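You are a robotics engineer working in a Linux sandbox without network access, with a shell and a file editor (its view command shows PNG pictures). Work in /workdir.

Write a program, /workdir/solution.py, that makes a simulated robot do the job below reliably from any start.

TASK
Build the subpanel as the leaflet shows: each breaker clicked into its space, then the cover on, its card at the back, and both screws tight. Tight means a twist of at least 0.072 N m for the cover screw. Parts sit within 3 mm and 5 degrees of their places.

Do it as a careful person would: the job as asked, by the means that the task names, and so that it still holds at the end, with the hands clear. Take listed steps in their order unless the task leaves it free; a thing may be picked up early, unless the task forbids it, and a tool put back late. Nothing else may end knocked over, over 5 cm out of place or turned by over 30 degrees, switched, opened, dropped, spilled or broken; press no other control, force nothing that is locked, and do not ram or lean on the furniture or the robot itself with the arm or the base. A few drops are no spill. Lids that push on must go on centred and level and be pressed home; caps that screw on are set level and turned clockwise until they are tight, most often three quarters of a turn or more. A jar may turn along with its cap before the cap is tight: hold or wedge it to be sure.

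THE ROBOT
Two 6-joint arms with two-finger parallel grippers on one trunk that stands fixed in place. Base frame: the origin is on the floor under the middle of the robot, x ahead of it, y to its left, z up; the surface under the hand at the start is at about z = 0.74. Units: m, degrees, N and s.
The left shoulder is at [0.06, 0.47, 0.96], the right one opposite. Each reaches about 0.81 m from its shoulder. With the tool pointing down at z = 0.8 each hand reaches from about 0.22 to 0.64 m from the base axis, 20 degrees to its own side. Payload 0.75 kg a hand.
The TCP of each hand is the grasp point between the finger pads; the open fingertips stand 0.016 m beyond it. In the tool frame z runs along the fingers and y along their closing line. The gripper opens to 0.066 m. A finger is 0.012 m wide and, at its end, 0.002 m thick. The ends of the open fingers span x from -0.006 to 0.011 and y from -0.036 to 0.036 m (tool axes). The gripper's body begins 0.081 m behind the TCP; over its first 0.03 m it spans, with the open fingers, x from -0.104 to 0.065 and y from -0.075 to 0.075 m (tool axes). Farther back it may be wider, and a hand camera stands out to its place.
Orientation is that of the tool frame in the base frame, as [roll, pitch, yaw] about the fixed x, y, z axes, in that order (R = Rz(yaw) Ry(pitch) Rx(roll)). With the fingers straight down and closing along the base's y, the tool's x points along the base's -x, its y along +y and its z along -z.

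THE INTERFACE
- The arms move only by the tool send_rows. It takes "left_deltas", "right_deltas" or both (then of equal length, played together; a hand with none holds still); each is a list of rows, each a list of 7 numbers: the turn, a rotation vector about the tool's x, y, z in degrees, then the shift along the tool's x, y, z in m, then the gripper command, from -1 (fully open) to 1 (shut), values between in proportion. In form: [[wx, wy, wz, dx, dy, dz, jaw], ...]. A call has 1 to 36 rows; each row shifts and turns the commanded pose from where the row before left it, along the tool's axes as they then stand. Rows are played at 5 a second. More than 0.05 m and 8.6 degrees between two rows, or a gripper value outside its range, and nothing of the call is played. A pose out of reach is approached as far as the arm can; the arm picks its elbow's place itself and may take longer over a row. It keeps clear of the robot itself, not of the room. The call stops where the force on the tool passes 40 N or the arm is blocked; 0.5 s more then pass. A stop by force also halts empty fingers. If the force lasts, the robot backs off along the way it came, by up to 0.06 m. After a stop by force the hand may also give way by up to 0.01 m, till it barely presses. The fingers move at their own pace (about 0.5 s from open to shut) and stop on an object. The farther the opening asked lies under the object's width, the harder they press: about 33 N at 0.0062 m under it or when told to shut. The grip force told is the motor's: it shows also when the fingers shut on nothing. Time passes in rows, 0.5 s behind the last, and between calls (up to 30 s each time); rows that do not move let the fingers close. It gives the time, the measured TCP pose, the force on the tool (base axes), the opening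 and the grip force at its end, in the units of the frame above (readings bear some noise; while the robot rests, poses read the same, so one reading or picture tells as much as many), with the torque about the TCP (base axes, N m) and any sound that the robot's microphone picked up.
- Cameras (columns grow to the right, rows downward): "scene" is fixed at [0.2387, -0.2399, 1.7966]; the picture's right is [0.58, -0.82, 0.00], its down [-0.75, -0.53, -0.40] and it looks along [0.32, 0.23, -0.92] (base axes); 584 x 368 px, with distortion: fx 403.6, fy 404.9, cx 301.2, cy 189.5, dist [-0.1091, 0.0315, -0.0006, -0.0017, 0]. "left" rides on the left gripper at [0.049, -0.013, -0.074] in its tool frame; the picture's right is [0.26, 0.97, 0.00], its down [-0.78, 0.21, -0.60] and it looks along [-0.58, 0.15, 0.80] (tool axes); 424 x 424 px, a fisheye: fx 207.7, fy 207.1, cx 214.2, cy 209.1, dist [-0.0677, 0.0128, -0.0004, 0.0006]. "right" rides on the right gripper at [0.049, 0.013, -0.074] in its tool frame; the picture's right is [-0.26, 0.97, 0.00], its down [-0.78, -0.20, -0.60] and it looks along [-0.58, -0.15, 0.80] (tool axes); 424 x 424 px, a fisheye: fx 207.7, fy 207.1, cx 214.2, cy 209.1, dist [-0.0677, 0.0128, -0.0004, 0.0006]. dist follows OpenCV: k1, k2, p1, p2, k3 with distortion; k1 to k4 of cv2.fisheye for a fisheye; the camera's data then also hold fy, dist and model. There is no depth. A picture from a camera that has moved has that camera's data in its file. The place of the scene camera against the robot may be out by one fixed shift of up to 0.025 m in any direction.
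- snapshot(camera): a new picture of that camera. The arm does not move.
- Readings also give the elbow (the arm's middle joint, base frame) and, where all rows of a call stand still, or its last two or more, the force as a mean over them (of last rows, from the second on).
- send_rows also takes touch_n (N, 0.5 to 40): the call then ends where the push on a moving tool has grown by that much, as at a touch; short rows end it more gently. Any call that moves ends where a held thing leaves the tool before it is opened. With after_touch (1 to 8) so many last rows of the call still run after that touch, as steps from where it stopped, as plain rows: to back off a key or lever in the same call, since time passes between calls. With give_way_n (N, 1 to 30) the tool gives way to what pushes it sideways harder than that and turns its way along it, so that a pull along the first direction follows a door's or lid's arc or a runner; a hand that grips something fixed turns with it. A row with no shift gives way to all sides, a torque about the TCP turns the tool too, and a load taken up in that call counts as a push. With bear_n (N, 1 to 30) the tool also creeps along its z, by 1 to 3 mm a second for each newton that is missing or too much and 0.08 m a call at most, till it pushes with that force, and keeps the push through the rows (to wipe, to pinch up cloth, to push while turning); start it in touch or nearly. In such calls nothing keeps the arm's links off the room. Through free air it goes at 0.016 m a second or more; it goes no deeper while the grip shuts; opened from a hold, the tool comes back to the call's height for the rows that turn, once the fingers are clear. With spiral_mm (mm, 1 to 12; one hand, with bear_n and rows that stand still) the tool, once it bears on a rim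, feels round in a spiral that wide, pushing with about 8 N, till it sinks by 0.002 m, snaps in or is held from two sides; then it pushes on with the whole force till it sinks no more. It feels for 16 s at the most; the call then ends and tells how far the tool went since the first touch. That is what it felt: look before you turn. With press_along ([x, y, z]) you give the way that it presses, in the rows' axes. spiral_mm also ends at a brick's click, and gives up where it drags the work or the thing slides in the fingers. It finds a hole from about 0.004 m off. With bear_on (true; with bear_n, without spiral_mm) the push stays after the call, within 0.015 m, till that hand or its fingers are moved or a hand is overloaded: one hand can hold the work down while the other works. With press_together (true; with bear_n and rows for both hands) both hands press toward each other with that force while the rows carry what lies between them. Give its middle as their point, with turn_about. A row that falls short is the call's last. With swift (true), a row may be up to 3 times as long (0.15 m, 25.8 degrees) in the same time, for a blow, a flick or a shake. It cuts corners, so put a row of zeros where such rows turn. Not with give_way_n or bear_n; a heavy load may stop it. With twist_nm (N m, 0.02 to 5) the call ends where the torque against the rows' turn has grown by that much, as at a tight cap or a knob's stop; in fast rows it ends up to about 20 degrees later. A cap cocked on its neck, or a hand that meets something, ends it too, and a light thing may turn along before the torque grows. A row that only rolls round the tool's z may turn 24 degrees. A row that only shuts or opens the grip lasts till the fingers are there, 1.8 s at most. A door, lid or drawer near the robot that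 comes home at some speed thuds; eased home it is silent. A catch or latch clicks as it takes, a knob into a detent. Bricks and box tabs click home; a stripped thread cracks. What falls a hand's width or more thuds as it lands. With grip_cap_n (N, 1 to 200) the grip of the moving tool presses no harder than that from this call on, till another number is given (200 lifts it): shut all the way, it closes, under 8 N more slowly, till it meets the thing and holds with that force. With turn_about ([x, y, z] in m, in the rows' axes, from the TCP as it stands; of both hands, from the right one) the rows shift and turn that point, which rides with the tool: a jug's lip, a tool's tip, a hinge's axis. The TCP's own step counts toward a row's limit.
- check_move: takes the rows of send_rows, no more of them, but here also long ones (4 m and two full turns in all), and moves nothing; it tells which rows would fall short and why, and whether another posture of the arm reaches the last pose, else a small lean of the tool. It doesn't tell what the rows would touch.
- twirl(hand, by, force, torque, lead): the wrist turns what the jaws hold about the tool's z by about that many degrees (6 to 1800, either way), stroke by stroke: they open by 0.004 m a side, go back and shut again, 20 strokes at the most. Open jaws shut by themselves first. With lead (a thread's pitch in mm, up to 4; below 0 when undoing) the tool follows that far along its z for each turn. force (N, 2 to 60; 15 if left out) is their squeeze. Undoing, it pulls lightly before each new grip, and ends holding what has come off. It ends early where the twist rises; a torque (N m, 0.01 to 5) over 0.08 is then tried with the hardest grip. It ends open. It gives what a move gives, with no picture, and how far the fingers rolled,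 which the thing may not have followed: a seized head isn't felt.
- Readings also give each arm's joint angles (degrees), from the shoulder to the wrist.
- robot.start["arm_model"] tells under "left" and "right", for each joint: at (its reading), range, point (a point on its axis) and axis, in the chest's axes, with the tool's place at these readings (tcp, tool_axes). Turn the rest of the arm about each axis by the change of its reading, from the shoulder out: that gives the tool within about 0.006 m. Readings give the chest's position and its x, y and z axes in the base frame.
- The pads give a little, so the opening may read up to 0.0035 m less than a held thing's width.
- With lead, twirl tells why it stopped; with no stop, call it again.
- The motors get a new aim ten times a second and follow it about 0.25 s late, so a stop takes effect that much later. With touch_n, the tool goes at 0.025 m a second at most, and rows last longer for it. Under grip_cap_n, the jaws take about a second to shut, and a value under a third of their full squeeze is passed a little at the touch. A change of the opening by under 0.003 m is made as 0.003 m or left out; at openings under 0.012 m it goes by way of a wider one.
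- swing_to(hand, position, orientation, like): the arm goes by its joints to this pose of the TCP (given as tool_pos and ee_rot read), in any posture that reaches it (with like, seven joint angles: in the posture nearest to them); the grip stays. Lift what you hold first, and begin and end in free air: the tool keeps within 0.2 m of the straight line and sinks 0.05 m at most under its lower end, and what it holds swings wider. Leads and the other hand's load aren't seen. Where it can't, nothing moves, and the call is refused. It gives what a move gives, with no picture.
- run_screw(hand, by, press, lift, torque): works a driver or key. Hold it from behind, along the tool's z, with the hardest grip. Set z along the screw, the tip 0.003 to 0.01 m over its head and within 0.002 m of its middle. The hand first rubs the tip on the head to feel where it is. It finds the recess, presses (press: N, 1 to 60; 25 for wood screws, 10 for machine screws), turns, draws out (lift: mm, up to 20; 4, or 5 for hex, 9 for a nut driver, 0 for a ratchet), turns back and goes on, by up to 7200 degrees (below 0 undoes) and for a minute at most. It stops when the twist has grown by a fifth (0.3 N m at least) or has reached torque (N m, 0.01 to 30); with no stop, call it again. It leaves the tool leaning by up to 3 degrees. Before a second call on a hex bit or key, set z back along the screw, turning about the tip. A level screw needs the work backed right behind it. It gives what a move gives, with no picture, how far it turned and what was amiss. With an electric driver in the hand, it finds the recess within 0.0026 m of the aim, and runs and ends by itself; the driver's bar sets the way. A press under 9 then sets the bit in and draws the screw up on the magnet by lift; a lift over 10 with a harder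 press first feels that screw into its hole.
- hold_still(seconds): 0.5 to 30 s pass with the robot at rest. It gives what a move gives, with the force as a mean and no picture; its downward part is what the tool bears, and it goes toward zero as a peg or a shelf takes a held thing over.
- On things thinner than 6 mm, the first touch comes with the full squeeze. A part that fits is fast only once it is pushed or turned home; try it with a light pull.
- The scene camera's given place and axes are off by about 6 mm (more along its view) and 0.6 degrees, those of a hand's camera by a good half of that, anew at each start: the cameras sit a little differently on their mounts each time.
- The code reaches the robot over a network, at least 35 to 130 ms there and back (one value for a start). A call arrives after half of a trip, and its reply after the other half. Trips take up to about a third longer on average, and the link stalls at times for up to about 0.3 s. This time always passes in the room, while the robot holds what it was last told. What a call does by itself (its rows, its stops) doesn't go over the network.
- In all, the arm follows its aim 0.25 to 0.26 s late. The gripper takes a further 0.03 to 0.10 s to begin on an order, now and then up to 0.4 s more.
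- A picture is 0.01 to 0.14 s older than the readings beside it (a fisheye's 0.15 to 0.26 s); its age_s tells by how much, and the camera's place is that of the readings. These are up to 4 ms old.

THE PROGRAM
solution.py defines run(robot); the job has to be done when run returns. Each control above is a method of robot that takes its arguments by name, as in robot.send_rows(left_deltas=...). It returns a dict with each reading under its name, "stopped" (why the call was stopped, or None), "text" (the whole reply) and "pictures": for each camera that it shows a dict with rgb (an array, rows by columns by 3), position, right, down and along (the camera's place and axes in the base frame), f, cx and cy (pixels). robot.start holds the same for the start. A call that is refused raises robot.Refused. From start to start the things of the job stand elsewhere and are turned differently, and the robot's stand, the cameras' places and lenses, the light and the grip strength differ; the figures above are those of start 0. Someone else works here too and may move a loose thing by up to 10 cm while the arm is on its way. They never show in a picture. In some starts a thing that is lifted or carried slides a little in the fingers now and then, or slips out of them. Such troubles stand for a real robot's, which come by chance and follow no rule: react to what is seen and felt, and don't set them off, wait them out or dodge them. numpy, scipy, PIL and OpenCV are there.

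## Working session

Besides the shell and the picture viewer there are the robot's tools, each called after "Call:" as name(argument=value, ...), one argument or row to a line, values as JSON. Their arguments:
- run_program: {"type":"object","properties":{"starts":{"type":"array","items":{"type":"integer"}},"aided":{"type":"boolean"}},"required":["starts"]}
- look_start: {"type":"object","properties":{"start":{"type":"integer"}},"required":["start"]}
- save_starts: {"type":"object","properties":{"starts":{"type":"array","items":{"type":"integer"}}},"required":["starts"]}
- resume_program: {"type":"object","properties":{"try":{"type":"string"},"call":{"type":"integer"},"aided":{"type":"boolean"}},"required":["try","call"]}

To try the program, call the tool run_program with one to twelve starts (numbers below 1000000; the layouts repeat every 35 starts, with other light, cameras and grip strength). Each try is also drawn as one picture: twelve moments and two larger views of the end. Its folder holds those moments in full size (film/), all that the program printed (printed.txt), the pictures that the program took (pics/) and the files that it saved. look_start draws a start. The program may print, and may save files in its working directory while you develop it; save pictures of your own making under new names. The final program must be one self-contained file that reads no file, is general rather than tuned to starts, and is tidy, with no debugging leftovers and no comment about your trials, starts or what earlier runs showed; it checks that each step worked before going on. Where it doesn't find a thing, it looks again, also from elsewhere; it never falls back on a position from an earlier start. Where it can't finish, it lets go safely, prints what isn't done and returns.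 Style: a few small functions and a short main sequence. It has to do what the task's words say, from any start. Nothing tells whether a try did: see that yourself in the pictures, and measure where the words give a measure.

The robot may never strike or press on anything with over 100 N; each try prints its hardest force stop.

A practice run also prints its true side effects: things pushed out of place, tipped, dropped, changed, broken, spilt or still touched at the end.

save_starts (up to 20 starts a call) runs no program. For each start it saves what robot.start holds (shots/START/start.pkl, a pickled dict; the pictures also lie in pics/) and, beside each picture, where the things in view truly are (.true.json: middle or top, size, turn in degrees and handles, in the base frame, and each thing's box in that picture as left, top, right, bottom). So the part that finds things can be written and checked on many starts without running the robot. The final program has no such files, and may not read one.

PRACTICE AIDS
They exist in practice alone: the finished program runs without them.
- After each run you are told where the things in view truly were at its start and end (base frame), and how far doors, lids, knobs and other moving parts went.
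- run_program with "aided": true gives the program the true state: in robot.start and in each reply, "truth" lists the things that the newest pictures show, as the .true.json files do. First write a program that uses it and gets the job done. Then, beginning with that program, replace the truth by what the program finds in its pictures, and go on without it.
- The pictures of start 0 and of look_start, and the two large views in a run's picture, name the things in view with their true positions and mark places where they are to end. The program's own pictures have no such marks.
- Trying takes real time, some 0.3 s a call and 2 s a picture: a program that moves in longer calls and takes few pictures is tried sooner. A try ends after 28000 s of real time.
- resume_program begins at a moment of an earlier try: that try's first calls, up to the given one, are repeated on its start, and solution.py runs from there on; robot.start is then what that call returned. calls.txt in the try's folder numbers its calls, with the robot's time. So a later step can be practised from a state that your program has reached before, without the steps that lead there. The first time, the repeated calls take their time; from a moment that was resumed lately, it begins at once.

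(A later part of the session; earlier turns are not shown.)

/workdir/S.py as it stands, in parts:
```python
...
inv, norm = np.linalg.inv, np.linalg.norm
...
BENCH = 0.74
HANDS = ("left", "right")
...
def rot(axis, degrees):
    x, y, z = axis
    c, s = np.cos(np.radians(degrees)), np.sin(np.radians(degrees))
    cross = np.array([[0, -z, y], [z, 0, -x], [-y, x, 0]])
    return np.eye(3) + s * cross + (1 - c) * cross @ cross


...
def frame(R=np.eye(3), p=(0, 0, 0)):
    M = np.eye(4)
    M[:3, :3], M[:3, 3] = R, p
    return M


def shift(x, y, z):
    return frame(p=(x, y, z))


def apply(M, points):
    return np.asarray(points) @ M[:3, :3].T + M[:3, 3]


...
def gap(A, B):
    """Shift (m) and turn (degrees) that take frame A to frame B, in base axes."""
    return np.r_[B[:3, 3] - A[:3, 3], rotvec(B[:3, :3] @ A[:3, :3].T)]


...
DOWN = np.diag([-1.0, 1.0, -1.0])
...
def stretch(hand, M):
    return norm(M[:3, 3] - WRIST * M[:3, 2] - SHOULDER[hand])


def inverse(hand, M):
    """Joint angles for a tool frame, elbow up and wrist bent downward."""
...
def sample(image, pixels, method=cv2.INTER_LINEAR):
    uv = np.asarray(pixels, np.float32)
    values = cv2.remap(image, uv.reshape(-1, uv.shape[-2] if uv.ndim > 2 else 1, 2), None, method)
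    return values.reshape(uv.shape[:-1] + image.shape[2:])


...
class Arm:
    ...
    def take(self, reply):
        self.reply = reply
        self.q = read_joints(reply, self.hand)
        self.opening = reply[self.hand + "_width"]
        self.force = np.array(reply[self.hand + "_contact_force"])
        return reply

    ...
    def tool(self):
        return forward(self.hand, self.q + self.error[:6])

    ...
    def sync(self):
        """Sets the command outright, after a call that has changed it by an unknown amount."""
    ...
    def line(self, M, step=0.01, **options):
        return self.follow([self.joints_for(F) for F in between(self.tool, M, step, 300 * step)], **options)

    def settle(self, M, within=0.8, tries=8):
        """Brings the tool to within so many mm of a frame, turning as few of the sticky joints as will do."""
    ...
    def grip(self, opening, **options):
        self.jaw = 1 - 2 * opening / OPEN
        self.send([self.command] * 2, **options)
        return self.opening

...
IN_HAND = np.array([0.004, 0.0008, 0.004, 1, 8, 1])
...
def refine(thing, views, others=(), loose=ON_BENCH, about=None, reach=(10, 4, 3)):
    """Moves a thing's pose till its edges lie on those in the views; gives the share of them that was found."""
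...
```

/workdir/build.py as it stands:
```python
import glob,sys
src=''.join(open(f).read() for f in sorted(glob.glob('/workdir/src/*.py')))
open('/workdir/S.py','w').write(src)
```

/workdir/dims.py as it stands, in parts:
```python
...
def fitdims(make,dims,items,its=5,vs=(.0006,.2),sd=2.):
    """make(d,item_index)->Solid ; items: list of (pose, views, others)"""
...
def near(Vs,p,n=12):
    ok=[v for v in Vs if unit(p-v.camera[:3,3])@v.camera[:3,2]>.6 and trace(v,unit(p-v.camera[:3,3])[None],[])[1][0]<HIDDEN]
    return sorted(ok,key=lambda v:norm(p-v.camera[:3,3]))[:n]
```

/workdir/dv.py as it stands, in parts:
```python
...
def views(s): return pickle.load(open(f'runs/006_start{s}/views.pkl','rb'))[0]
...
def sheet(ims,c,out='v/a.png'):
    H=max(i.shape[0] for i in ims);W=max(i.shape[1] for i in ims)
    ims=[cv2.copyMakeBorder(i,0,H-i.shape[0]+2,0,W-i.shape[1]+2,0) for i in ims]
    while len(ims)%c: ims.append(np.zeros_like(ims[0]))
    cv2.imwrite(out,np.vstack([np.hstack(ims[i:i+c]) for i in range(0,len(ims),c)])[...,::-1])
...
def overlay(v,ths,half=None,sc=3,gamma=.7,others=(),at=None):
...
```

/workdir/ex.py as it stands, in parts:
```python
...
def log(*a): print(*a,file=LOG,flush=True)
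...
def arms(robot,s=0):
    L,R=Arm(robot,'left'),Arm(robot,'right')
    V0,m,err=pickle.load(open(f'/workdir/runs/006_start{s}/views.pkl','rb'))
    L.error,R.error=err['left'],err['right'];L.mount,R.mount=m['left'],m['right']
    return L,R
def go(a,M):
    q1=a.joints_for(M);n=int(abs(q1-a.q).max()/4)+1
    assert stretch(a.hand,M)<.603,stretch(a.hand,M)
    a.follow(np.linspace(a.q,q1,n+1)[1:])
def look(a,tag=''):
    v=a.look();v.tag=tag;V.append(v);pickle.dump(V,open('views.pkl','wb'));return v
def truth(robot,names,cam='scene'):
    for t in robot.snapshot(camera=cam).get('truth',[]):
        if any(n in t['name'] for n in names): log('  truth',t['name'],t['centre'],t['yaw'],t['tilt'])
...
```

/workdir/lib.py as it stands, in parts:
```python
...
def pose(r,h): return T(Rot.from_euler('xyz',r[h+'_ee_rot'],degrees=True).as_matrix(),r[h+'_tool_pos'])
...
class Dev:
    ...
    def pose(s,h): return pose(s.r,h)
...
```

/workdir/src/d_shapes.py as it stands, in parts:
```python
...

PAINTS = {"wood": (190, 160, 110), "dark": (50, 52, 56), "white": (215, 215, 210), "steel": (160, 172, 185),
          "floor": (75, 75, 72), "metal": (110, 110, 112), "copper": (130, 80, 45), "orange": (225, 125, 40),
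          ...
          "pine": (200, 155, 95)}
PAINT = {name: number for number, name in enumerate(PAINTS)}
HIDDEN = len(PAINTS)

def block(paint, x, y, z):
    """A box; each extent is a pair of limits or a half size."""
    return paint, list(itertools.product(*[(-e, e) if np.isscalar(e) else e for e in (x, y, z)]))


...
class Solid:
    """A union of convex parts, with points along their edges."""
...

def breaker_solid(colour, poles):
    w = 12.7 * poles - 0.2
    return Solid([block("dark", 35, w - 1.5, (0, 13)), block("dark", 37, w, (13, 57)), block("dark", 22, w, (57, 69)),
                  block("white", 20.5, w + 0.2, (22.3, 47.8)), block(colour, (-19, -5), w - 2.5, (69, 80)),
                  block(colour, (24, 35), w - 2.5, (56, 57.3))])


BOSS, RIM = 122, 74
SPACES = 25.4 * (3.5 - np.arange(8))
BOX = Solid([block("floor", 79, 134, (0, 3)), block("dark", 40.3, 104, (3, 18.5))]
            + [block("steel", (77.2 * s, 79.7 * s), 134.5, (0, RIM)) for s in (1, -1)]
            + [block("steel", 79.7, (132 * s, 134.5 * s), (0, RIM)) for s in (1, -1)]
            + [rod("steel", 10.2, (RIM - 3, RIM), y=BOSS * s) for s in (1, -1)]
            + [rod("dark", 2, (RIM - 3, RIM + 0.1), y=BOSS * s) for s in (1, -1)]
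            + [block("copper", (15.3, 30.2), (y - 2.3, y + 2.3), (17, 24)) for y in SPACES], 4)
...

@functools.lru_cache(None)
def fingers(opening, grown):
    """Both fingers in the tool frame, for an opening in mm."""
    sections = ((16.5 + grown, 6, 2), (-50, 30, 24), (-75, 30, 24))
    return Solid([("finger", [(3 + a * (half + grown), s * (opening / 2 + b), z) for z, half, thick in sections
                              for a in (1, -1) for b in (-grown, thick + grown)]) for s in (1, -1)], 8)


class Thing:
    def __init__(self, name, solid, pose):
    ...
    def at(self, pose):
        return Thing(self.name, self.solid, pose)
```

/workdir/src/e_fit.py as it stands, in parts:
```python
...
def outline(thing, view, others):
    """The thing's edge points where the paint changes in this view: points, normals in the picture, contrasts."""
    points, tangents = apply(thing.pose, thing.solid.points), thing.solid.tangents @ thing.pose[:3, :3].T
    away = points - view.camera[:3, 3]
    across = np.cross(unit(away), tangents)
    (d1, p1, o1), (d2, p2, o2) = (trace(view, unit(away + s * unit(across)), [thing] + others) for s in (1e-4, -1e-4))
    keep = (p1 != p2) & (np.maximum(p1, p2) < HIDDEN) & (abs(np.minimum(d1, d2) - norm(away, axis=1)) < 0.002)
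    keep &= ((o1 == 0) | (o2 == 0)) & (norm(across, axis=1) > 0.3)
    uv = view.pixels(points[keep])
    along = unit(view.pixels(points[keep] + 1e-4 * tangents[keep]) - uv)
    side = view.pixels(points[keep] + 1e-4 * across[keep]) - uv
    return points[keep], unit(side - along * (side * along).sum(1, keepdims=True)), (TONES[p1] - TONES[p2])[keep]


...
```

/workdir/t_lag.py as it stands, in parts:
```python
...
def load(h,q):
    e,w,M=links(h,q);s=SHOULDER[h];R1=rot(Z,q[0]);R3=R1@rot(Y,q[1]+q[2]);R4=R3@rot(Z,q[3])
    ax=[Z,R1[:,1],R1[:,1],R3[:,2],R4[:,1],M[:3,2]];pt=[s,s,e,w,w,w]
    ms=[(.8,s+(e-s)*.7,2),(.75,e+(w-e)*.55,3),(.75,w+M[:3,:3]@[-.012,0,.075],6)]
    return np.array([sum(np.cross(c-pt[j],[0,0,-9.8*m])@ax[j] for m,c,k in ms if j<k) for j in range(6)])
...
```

View /workdir/v/a.png

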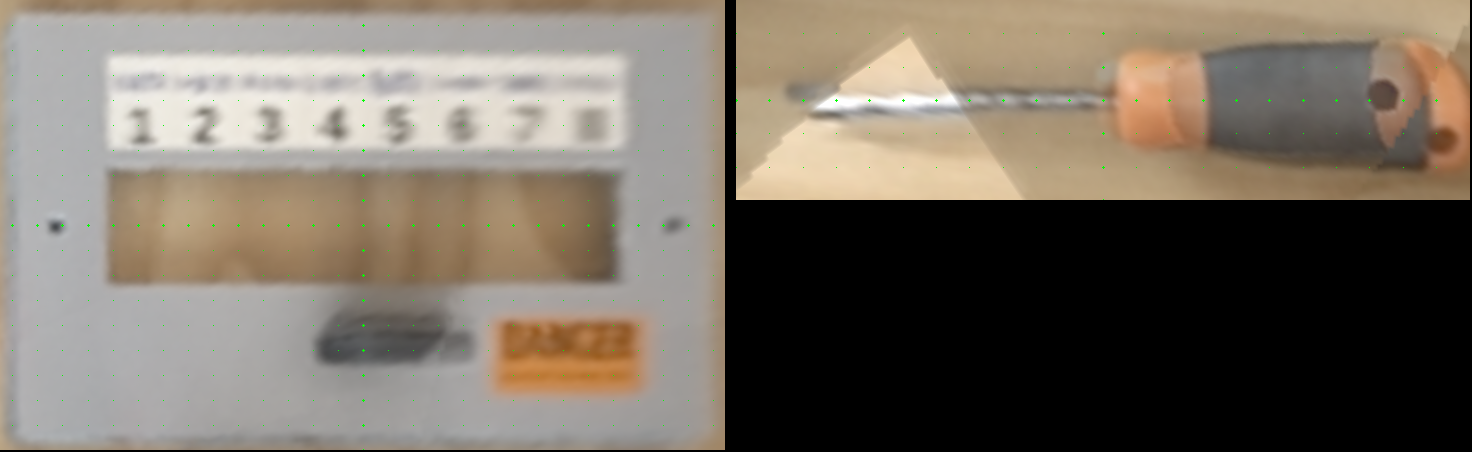

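```bash
cd /workdir && python3 - <<'E'
s=open('src/d_shapes.py').read()
a=s.index("PAINTS = ");b=s.index("PAINT = {")
s=s[:a]+'''PAINTS = {"wood": (190, 160, 110), "dark": (59, 57, 52), "white": (207, 200, 174), "steel": (145, 146, 137),
          "floor": (70, 65, 55), "black": (27, 24, 21), "metal": (105, 100, 90), "copper": (110, 65, 35),
          "orange": (209, 122, 63), "red": (170, 62, 54), "blue": (62, 95, 145), "yellow": (175, 132, 40),
          "green": (54, 109, 61), "pine": (200, 155, 95)}
'''+s[b:]
a=s.index("def breaker_solid");b=s.index("BOSS, RIM")
s=s[:a]+'''@functools.lru_cache(None)
def breaker_solid(colour):
    w = 25 if colour == "green" else 12.3
    return Solid([block("dark", 35.5, w - 2, (0, 14)), block("dark", 37.1, w, (14, 58.5)),
                  block("dark", 21.5, w - 0.2, (58.5, 70.6)), block("white", 20.6, w + 0.2, (23.5, 48.8)),
                  block(colour, (-16.7, -3.6), w - 3.5, (70.6, 81)), block(colour, (23.1, 36.7), w - 1.6, (57, 58.8))])


'''+s[b:]
s=s.replace('block("dark", 40.3, 104','block("black", 40.3, 104')
a=s.index("COVER = ");b=s.index("SCREW = ")
s=s[:a]+'''COVER = Solid([block("steel", (23.3 * s, 84 * s), 139, (7, 9)) for s in (1, -1)]
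              + [block("steel", 24, (102.8 * s, 139 * s), (7, 9)) for s in (1, -1)]
              + [block("steel", (82 * s, 84 * s), 139, (0, 7)) for s in (1, -1)]
              + [block("steel", 84, (137 * s, 139 * s), (0, 7)) for s in (1, -1)]
              + [block("white", (29.5, 66.5), 102.8, (8, 9.2)), block("orange", (-67, -38), (-110.5, -51), (8, 9.2)),
                 block("dark", (-54.5, -46), 21, (9, 32))]
              + [block("dark", 3, (BOSS * s - 3, BOSS * s + 3), (8, 9.1)) for s in (1, -1)], 4)
'''+s[b:]
open('src/d_shapes.py','w').write(s)
E
python3 build.py; tail -3 runs/010_start0/calls.txt; cat >> ex.py <<'E'
TIP=shift(.003,0,.0165)
up=lambda M,h:shift(0,0,h)@M
def lying(x,y,yaw,side,w): return frame(rot(Z,yaw+90*side)@rot(X,90*side),[x,y,BENCH+w/2])@shift(0,0,-.04)
def nose(tilt,flip,tip):
    return frame(rot(X,tilt)@rot(Z,90*flip)@DOWN,tip)@inv(TIP)
MM=np.array([1000,1000,1000,1,1,1])
def tell(a,M=None,tag=''):
    r=a.reply;t=r['text'];ex=[l for l in t.split('\n') if not l.startswith(('left_','right_','chest','t:'))]
    log(tag,'t',r['t'],None if M is None else (gap(M,a.tool)*MM).round(1),'F',a.force,'w',a.opening,r['stopped'] or '',ex or '')
def inhand(a,th,G,others,tag):
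    v=look(a,tag);th.pose=v.tool@inv(G);p0=th.pose;f=refine(th,[v],others,IN_HAND,v.tool@TIP)
    log(tag,'inhand',round(f,2),(gap(inv(v.tool)@p0,inv(v.tool)@th.pose)*MM).round(1));v.things=[th.at(th.pose)]+[o.at(o.pose) for o in others]
    return inv(th.pose)@v.tool,v
def seen(a,th,others,tag,**k):
    v=look(a,tag);p0=th.pose;f=refine(th,[v],others,**k);log(tag,'seen',th.name,round(f,2),(gap(p0,th.pose)*MM).round(1));v.things=[th.at(th.pose)]+[o.at(o.pose) for o in others]
def save(): pickle.dump(V,open('views.pkl','wb'))
E
cat > solution.py <<'E'
import sys; sys.path.insert(0,'/workdir')
from ex import *
def run(robot):
    robot.start.setdefault('pictures',{})
    for h in HANDS: robot.start['pictures'].setdefault(h,robot.snapshot(camera=h)['pictures'][h])
    L,R=arms(robot);L.sync();R.sync()
    old=pickle.load(open('/workdir/v/things.pkl','rb'))[0]
    red=Thing('red',breaker_solid('red'),old[5].pose);blue=Thing('blue',breaker_solid('blue'),old[3].pose)
    box=Thing('box',BOX,frame(rot(Z,2),[.4151,-.1061,.74]))
    def insert(b,G,space):
        T=box.pose@shift(0,SPACES[space]/1000,.03)
        go(R,up(T@G,.075));R.line(T@G);G,v=inhand(R,b,G,[box],'over');p0=box.pose
        f=refine(box,[v],[b]);log('box',f,gap(p0,box.pose)*MM)
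        T=box.pose@shift(0,SPACES[space]/1000,.021);R.line(T@G);R.settle(T@G);tell(R,T@G,'settled')
        G,v=inhand(R,b,G,[box],'over2');refine(box,[v],[b]);log('rel',(gap(T,b.pose)*MM).round(1))
        for h in (18,15,12,9,6,3):
            T=box.pose@shift(0,SPACES[space]/1000,h/1000);R.line(T@G,free=False);tell(R,T@G,'h%d'%h)
        inhand(R,b,G,[box],'down');log('rel',(gap(T,b.pose)*MM).round(1))
        for n in (8,16,25):
            R.take(robot.send_rows(right_deltas=[[0]*6+[R.jaw]]*8,bear_n=n));tell(R,T@G,'bear%d'%n)
        inhand(R,b,G,[box],'pressed');log('rel',(gap(T,b.pose)*MM).round(1));truth(robot,['single','box'],'right')
        R.sync();R.grip(.056);R.line(up(R.tool,.06));seen(R,b,[box],'after',loose=np.array([.005]*3+[2]*3));log('rel',(gap(T,b.pose)*MM).round(1))
    def pick(b,G,tag):
        R.grip(.06);go(R,up(b.pose@G@shift(0,0,-.04),.08));R.line(b.pose@G@shift(0,0,-.04));seen(R,b,[],tag)
        R.line(b.pose@G@shift(0,0,-.015));R.settle(b.pose@G@shift(0,0,-.015));seen(R,b,[],tag);R.line(b.pose@G);R.settle(b.pose@G);tell(R,b.pose@G,'at')
        R.grip(0);tell(R,b.pose@G,'shut');R.line(up(R.tool,.1));return inhand(R,b,G,[],'lifted')[0]
    G=pick(red,nose(0,1,[0,0,.0605]),'red');insert(red,G,7)
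    for fl in (1,-1):
        for ti in (-55,55):
            M=blue.pose@nose(ti,fl,[0,.007*np.sign(ti),.0635]);log(fl,ti,M[:3,2],M[:3,0],stretch('right',M),inverse('right',M))
    save()
E
```

```text
107 240.0 s send_rows
108 240.1 s snapshot
109 245.7 s send_rows
```

Call:
resume_program(
  try="010_start0",
  call=109,
  aided=true,
)

```text
start 0: the program ran to its end; ended at 297 s after 40 calls; force stops 0; side effects: none; picture: runs/011_start0/film.png
truly, at the start (base frame, m): panel cover middle [0.714, 0.253, 0.756], turned -107.0 degrees; double breaker middle [0.686, -0.311, 0.765], turned -64.0 degrees; single breaker middle [0.526, 0.136, 0.752], turned 10.0 degrees; single breaker middle [0.524, -0.308, 0.752], turned -4.0 degrees; single breaker middle [0.415, 0.16, 0.752], turned -102.0 degrees; single breaker middle [0.529, -0.392, 0.782], turned -98.0 degrees; single breaker middle [0.532, 0.278, 0.752], turned -2.0 degrees; single breaker middle [0.549, -0.47, 0.752], turned 169.0 degrees; panel screwdriver middle [0.465, -0.1, 0.755], turned -112.0 degrees; subpanel box middle [0.62, -0.1, 0.777], turned -90.0 degrees
truly, at the end (base frame, m): panel cover middle [0.714, 0.253, 0.756], turned -107.0 degrees; double breaker middle [0.686, -0.311, 0.765], turned -64.0 degrees; single breaker middle [0.526, 0.136, 0.752], turned 10.0 degrees; single breaker middle [0.524, -0.308, 0.752], turned -4.0 degrees; single breaker middle [0.415, 0.16, 0.752], turned -102.0 degrees; single breaker middle [0.416, -0.199, 0.794], turned -88.0 degrees; single breaker middle [0.532, 0.278, 0.752], turned -2.0 degrees; single breaker middle [0.549, -0.47, 0.752], turned 169.0 degrees; cover screw middle [0.61, -0.345, 0.743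], turned 0.0 degrees; subpanel box middle [0.414, -0.11, 0.777], turned -89.0 degrees; cover screw holder middle [0.65, -0.43, 0.749], turned -90.0 degrees
```

```bash
cd /workdir && cat runs/011*/log.txt
```

```text
red seen red 0.58 [-1.2 -0.1  1.4 -0.1  0.   1.2]
red seen red 0.63 [ 0.1  0.  -0.2  0.  -0.1 -0.2]
at t 260.8 [-0.2  0.1 -1.1  0.  -0.  -0. ] F [ 1.7 -0.3  1.6] w 0.0598  ["right joints allow a turn about the tool's z of: [240.0, -100.0]"]
shut t 262.0 [-0.2  0.3 -1.3  0.  -0.1  0.2] F [ 0.4 -0.2  6.1] w 0.0432  ["right joints allow a turn about the tool's z of: [240.0, -100.0]"]
lifted inhand 0.81 [-0.7  0.5 -0.1  0.  -0.1  0.1]
over inhand 0.61 [-1.2  1.2 -4.2 -0.6 -2.9 -0.7]
box 0.7124842583087942 [-0.3695 -0.4663  0.7206 -0.0854  0.0397  0.0357]
settled t 276.8 [-0.6  0.4  0.4  0.1  0.4  0. ] F [-8.1 -0.2  0.6] w 0.0432  ["right joints allow a turn about the tool's z of: [220.0, -120.0]"]
over2 inhand 0.63 [-2.6 -1.7  1.   1.1 -1.5  1.3]
rel [ 1.2  2.9 -0.5  1.6 -0.8 -1.2]
h18 t 278.2 [-0.5  1.7  1.1  0.4 -0.3 -0.2] F [-5.2 -2.6  0.5] w 0.0432  ["right joints allow a turn about the tool's z of: [220.0, -120.0]"]
h15 t 279.4 [-0.4  1.4  2.5  0.1 -0.1 -0.2] F [-4.5 -0.3  0.9] w 0.0432  ["right joints allow a turn about the tool's z of: [220.0, -120.0]"]
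h12 t 280.7 [ 0.1  1.1  4.2  0.2 -0.3 -0.1] F [-0.9  3.4 12.7] w 0.0432  ["right joints allow a turn about the tool's z of: [220.0, -120.0]"]
h9 t 281.9 [-0.3  0.   5.9  0.1 -0.3 -0.1] F [-0.9  1.6 16.8] w 0.0432  ["right joints allow a turn about the tool's z of: [220.0, -120.0]", 'heard: snap']
h6 t 283.2 [-0.1 -0.3  9.   0.2 -0.2 -0.1] F [-5.7 -2.8 18.4] w 0.0432  ["right joints allow a turn about the tool's z of: [220.0, -120.0]"]
h3 t 284.6 [-0.  -0.4 12.   0.3 -0.2 -0.1] F [-7.3 -1.8 22.6] w 0.0432  ["right joints allow a turn about the tool's z of: [220.0, -120.0]"]
down inhand 0.61 [-1.3  0.2 -0.  -0.  -1.1 -0.4]
rel [ 1.   1.  12.   1.4 -0.2  0.3]
bear8 t 287.1 [-0.2 -0.3 11.9  0.2 -0.1 -0.1] F [-7.3 -3.1 11.6] w 0.0432  ["right joints allow a turn about the tool's z of: [220.0, -120.0]"]
bear16 t 289.3 [-0.1 -0.3 11.8  0.2 -0.1 -0.1] F [-7.6 -4.2 12.5] w 0.0432  ["right joints allow a turn about the tool's z of: [220.0, -120.0]"]
bear25 t 291.6 [ 0.1 -0.3 11.8  0.3 -0.1 -0.1] F [-9.7 -4.7 24.6] w 0.0432  ["right joints allow a turn about the tool's z of: [220.0, -120.0]"]
pressed inhand 0.6 [-1.2 -0.1 -0.   0.2 -1.  -0.3]
rel [ 1.4  1.  11.8  1.4 -0.4  0.1]
  truth single breaker [0.526, 0.136, 0.752] 10.0 90
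  truth single breaker [0.524, -0.308, 0.752] -4.0 90
  truth single breaker [0.415, 0.16, 0.752] -102.0 90
  truth single breaker [0.416, -0.199, 0.794] -88.0 0
  truth single breaker [0.532, 0.278, 0.752] -2.0 90
  truth single breaker [0.549, -0.47, 0.752] 169.0 90
  truth subpanel box [0.414, -0.11, 0.777] -89.0 0
after seen red 0.71 [-2.4 -0.9  2.  -0.3  1.4  0.6]
rel [-1.   0.2 13.8  1.   1.   0.7]
1 -55 [ 0.5719 -0.0278  0.8199] [-0.8189  0.0402  0.5725] 0.5274127010084331 [  28.489    95.4602   70.1775 -156.3099  132.2898  -10.0464]
1 55 [ 0.5739 -0.0283 -0.8184] [ 0.8174 -0.0399  0.5746] 0.36487583749019015 [ 28.9376  32.5533 117.1612 -91.7367  17.613  -61.3316]
-1 -55 [ 0.5719 -0.0278  0.8199] [ 0.8189 -0.0402 -0.5725] 0.5220267141641477 [  28.8922   94.5218   72.2159 -155.5844  133.3334  170.4448]
-1 55 [ 0.5739 -0.0283 -0.8184] [-0.8174  0.0399 -0.5746] 0.36869764785236936 [ 28.5344  32.3946 116.2528 -88.7021  17.4022 115.1234]
```

```bash
cd /workdir
cat > t1.py <<'E'
from dv import *
V=pickle.load(open('runs/011_start0/views.pkl','rb'))
sheet([overlay(v,v.things,100,2,at=apply(v.things[0].pose,[0,0,.05])) for v in V],4)
E
python3 t1.py
```

```text
(no output)
```

View /workdir/v/a.png

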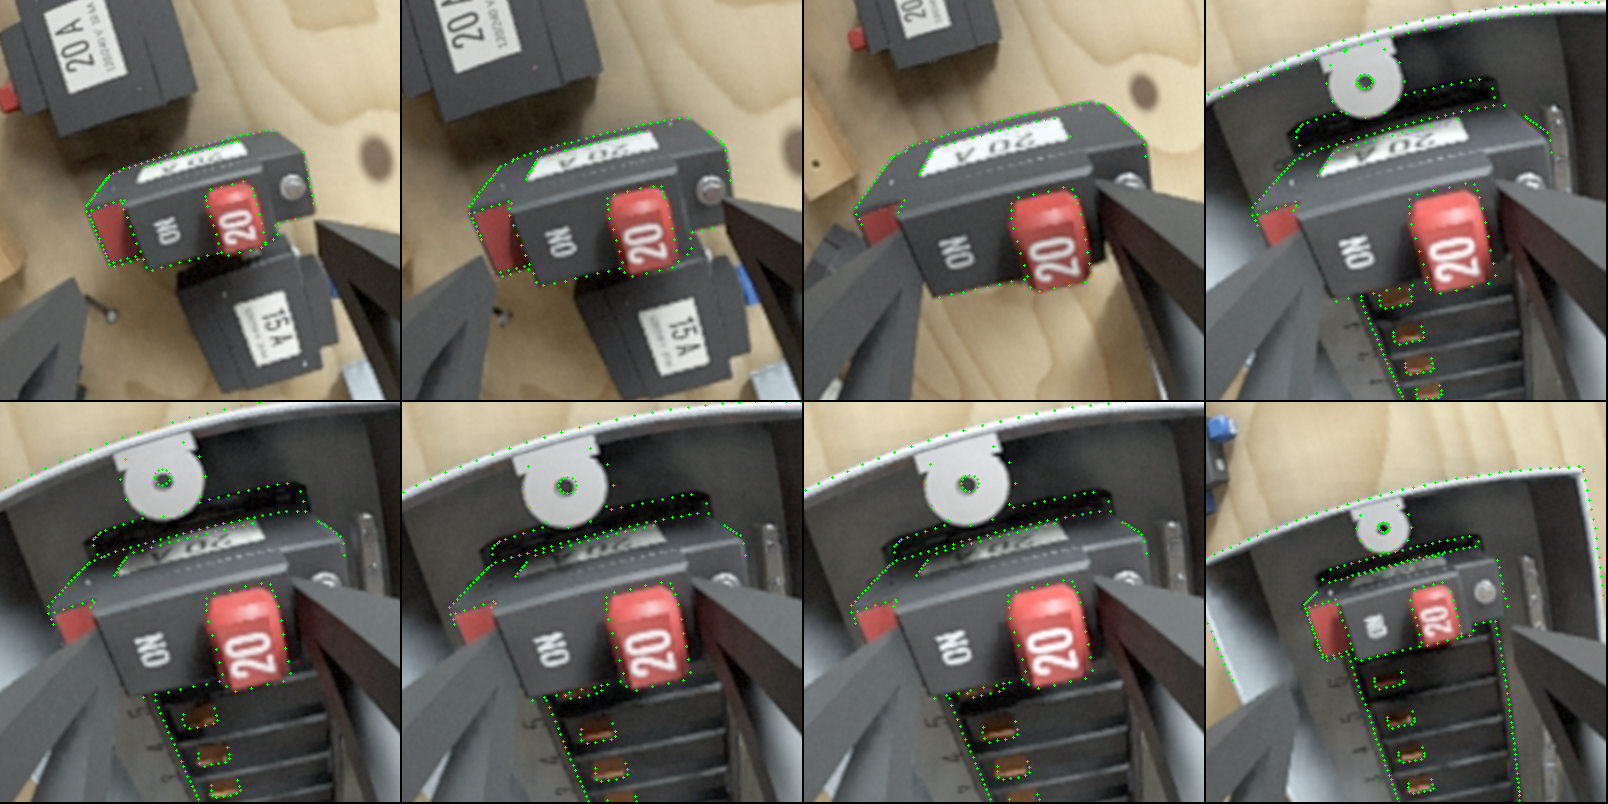

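```bash
cd /workdir && sed -i 's/    keep &= ((o1 == 0) | (o2 == 0)) & (norm(across, axis=1) > 0.3)/    keep \&= ((o1 == 0) | (o2 == 0)) \& (norm(across, axis=1) > 0.3) \& ~(np.isin(p1, MURKY) \& np.isin(p2, MURKY))/' src/e_fit.py && sed -i 's/^HIDDEN = len(PAINTS)/HIDDEN = len(PAINTS)\nMURKY = [PAINT["dark"], PAINT["floor"], PAINT["black"]]/' src/d_shapes.py && python3 build.py && cat > t1.py <<'E'
from dims import *
st=pickle.load(open('shots/0/start.pkl','rb'))
for h in HANDS: print([ (j['range']) for j in (st['arm_model'][h]['joints'] if 'joints' in st['arm_model'][h] else [])] or st['arm_model'][h])
out=pickle.load(open('v/things.pkl','rb'));V7=pickle.load(open('runs/007_start0/log.pkl','rb'))[1]
V=pickle.load(open('runs/011_start0/views.pkl','rb'))
items=[];meta=[]
for s in (0,1):
    vs=views(s)
    for t in out[s]:
        if t.name in('red','blue','yellow','green'):
            items.append((t.pose,near(vs+(V7[:11]+V7[21:27] if s==0 else []),t.middle,6),[o for o in out[s] if o is not t]));meta.append(t.name)
import copy
# held views expressed at one place
def moved(v,ref):
    w=copy.copy(v);D=ref.tool@inv(v.tool);w.tool=ref.tool;w.camera=D@v.camera;return w
for k in range(3):
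    items.append((V[1].things[0].pose,V[:2]+near(V7[21:27],V[1].things[0].middle,3),[o for o in out[0] if norm(o.middle-V[1].things[0].middle)>.02]));meta.append('red')
    items.append((V[2].things[0].pose,V[2:3],[]));meta.append('red')
def mk(d,i):
    g=type('D',(),d);c=meta[i];w=g.w+(12.7 if c=='green' else 0)
    return Solid([block("dark", g.fl, w - g.fw, (0, g.h1)), block("dark", g.bl, w, (g.h1, g.h2)), block("dark", g.nl, w-g.nw, (g.h2, g.h3)),
                  block("white", g.ll, w + 0.2, (g.l0, g.l1)), block(c, (g.a0, g.a1), w - g.aw, (g.h3, g.h4)),
                  block(c, (g.p0, g.p1), w - g.pw, (g.h2-1, g.h2+.3))])
d0=dict(w=12.3,fl=35.5,fw=2,h1=14,bl=37,h2=58.5,nl=21.5,nw=.2,h3=70.6,ll=20.6,l0=23.5,l1=48.8,a0=-16.7,a1=-3.6,aw=3.5,h4=81,p0=23,p1=36.7,pw=1.6)
d,poses,Vs=fitdims(mk,d0,items,5)
print((gap(inv(V[2].tool)@V[2].things[0].pose,inv(V[2].tool)@poses[-1])*1000).round(1))
print(apply(inv(poses[-1]),apply(V[2].tool,[.003,0,.0165])))
E
python3 t1.py
```

```text
{'at': [49.85, 5.25, 0.0, 78.59, -0.03, 96.76, 49.69], 'range': [[-175.0, 175.0], [-104.0, 70.0], [0.0, 0.0], [2.0, 178.0], [-175.0, 175.0], [-105.0, 126.0], [-175.0, 175.0]], 'point': [[0.06, 0.47, -0.048], [0.06, 0.47, 0.0], [0.06, 0.47, 0.0], [0.1159, 0.4037, 0.2933], [0.2441, 0.2517, 0.3148], [0.3083, 0.1757, 0.3255], [0.3076, 0.1766, 0.2207]], 'axis': [[0.0, 0.0, -1.0], [0.7643, 0.6448, 0.0], [0.0, 0.0, 0.0], [0.7643, 0.6448, 0.0], [-0.6411, 0.7599, -0.1073], [0.7643, 0.6449, 0.0006], [0.0063, -0.0083, 0.9999]], 'slides': [False, False, False, False, False, False, False], 'tcp': [0.3071, 0.1774, 0.1258], 'tool_axes': [[-1.0, 0.0018, 0.0055], [0.0019, 1.0, 0.0083], [-0.0055, 0.0083, -1.0]]}
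{'at': [53.33, 24.07, 0.0, 61.18, -0.02, 95.59, 53.22], 'range': [[-175.0, 175.0], [-104.0, 70.0], [0.0, 0.0], [2.0, 178.0], [-175.0, 175.0], [-105.0, 126.0], [-175.0, 175.0]], 'point': [[0.06, -0.47, -0.0481], [0.06, -0.47, 0.0], [0.06, -0.47, 0.0], [0.1656, -0.3282, 0.2496], [0.2846, -0.1684, 0.2662], [0.3441, -0.0885, 0.2744], [0.3432, -0.0897, 0.1697]], 'axis': [[0.0, 0.0, 1.0], [-0.802, 0.5973, 0.0], [0.0, 0.0, 0.0], [-0.802, 0.5973, 0.0], [0.5952, 0.7993, 0.0828], [-0.802, 0.5973, -0.0003], [-0.0085, -0.012, -0.9999]], 'slides': [False, False, False, False, False, False, False], 'tcp': [0.3425, -0.0909, 0.0747], 'tool_axes': [[-1.0, -0.001, 0.0077], [-0.0011, 0.9999, -0.012], [-0.0077, -0.012, -0.9999]]}
found 0.74 w=12.2(0.0) fl=35.6(0.1) fw=1.9(0.1) h1=13.9(0.2) bl=37.2(0.0) h2=58.5(0.1) nl=21.5(0.1) nw=0.4(0.1) h3=70.8(0.1) ll=20.6(0.0) l0=23.5(0.1) l1=48.8(0.1) a0=-16.9(0.1) a1=-3.2(0.1) aw=3.4(0.1) h4=80.9(0.1) p0=23.2(0.2) p1=36.6(0.1) pw=1.8(0.1)
[-0.1  0.1  0.1 45.4 12.5 21. ]
[ 0.0007 -0.0007  0.0605]
```

```bash
cd /workdir && cat > t1.py <<'E'
from dv import *
def scene_px(p,P):
    c=(P-np.array(p['position']))@np.array([p['right'],p['down'],p['along']]).T
    K=np.array([[p['f'],0,p['cx']],[0,p['fy'],p['cy']],[0,0,1]])
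    xy=c[...,:2]/c[...,2:];r2=np.minimum((xy**2).sum(-1,keepdims=True),1.2);d=p['dist']
    return xy*(1+d[0]*r2+d[1]*r2*r2)*[p['f'],p['fy']]+[p['cx'],p['cy']]
x,y=np.meshgrid(np.arange(1.2,0,-.004),np.arange(.8,-1.1,-.004),indexing='ij');P=np.stack([x,y,x*0+.74],-1);I=[]
for s in range(35):
    p=pickle.load(open(f'shots/{s}/start.pkl','rb'))['pictures']['scene'];I.append(sample(p['rgb'],scene_px(p,P)))
I=np.array(I);ims=[np.median(I,0).astype(np.uint8),I.min(0)]+[I[k].copy() for k in(7,16,25,31)]
for im in ims:
    for a in np.arange(0,1.2,.1):
        for b in np.arange(-1.,.8,.1): cv2.circle(im,(round((.8-b)/.004),round((1.2-a)/.004)),2 if abs(b)<1e-6 or abs(a-.5)<1e-6 else 1,(0,255,0),-1)
sheet(ims,3)
E
python3 t1.py
```

```text
(no output)
```

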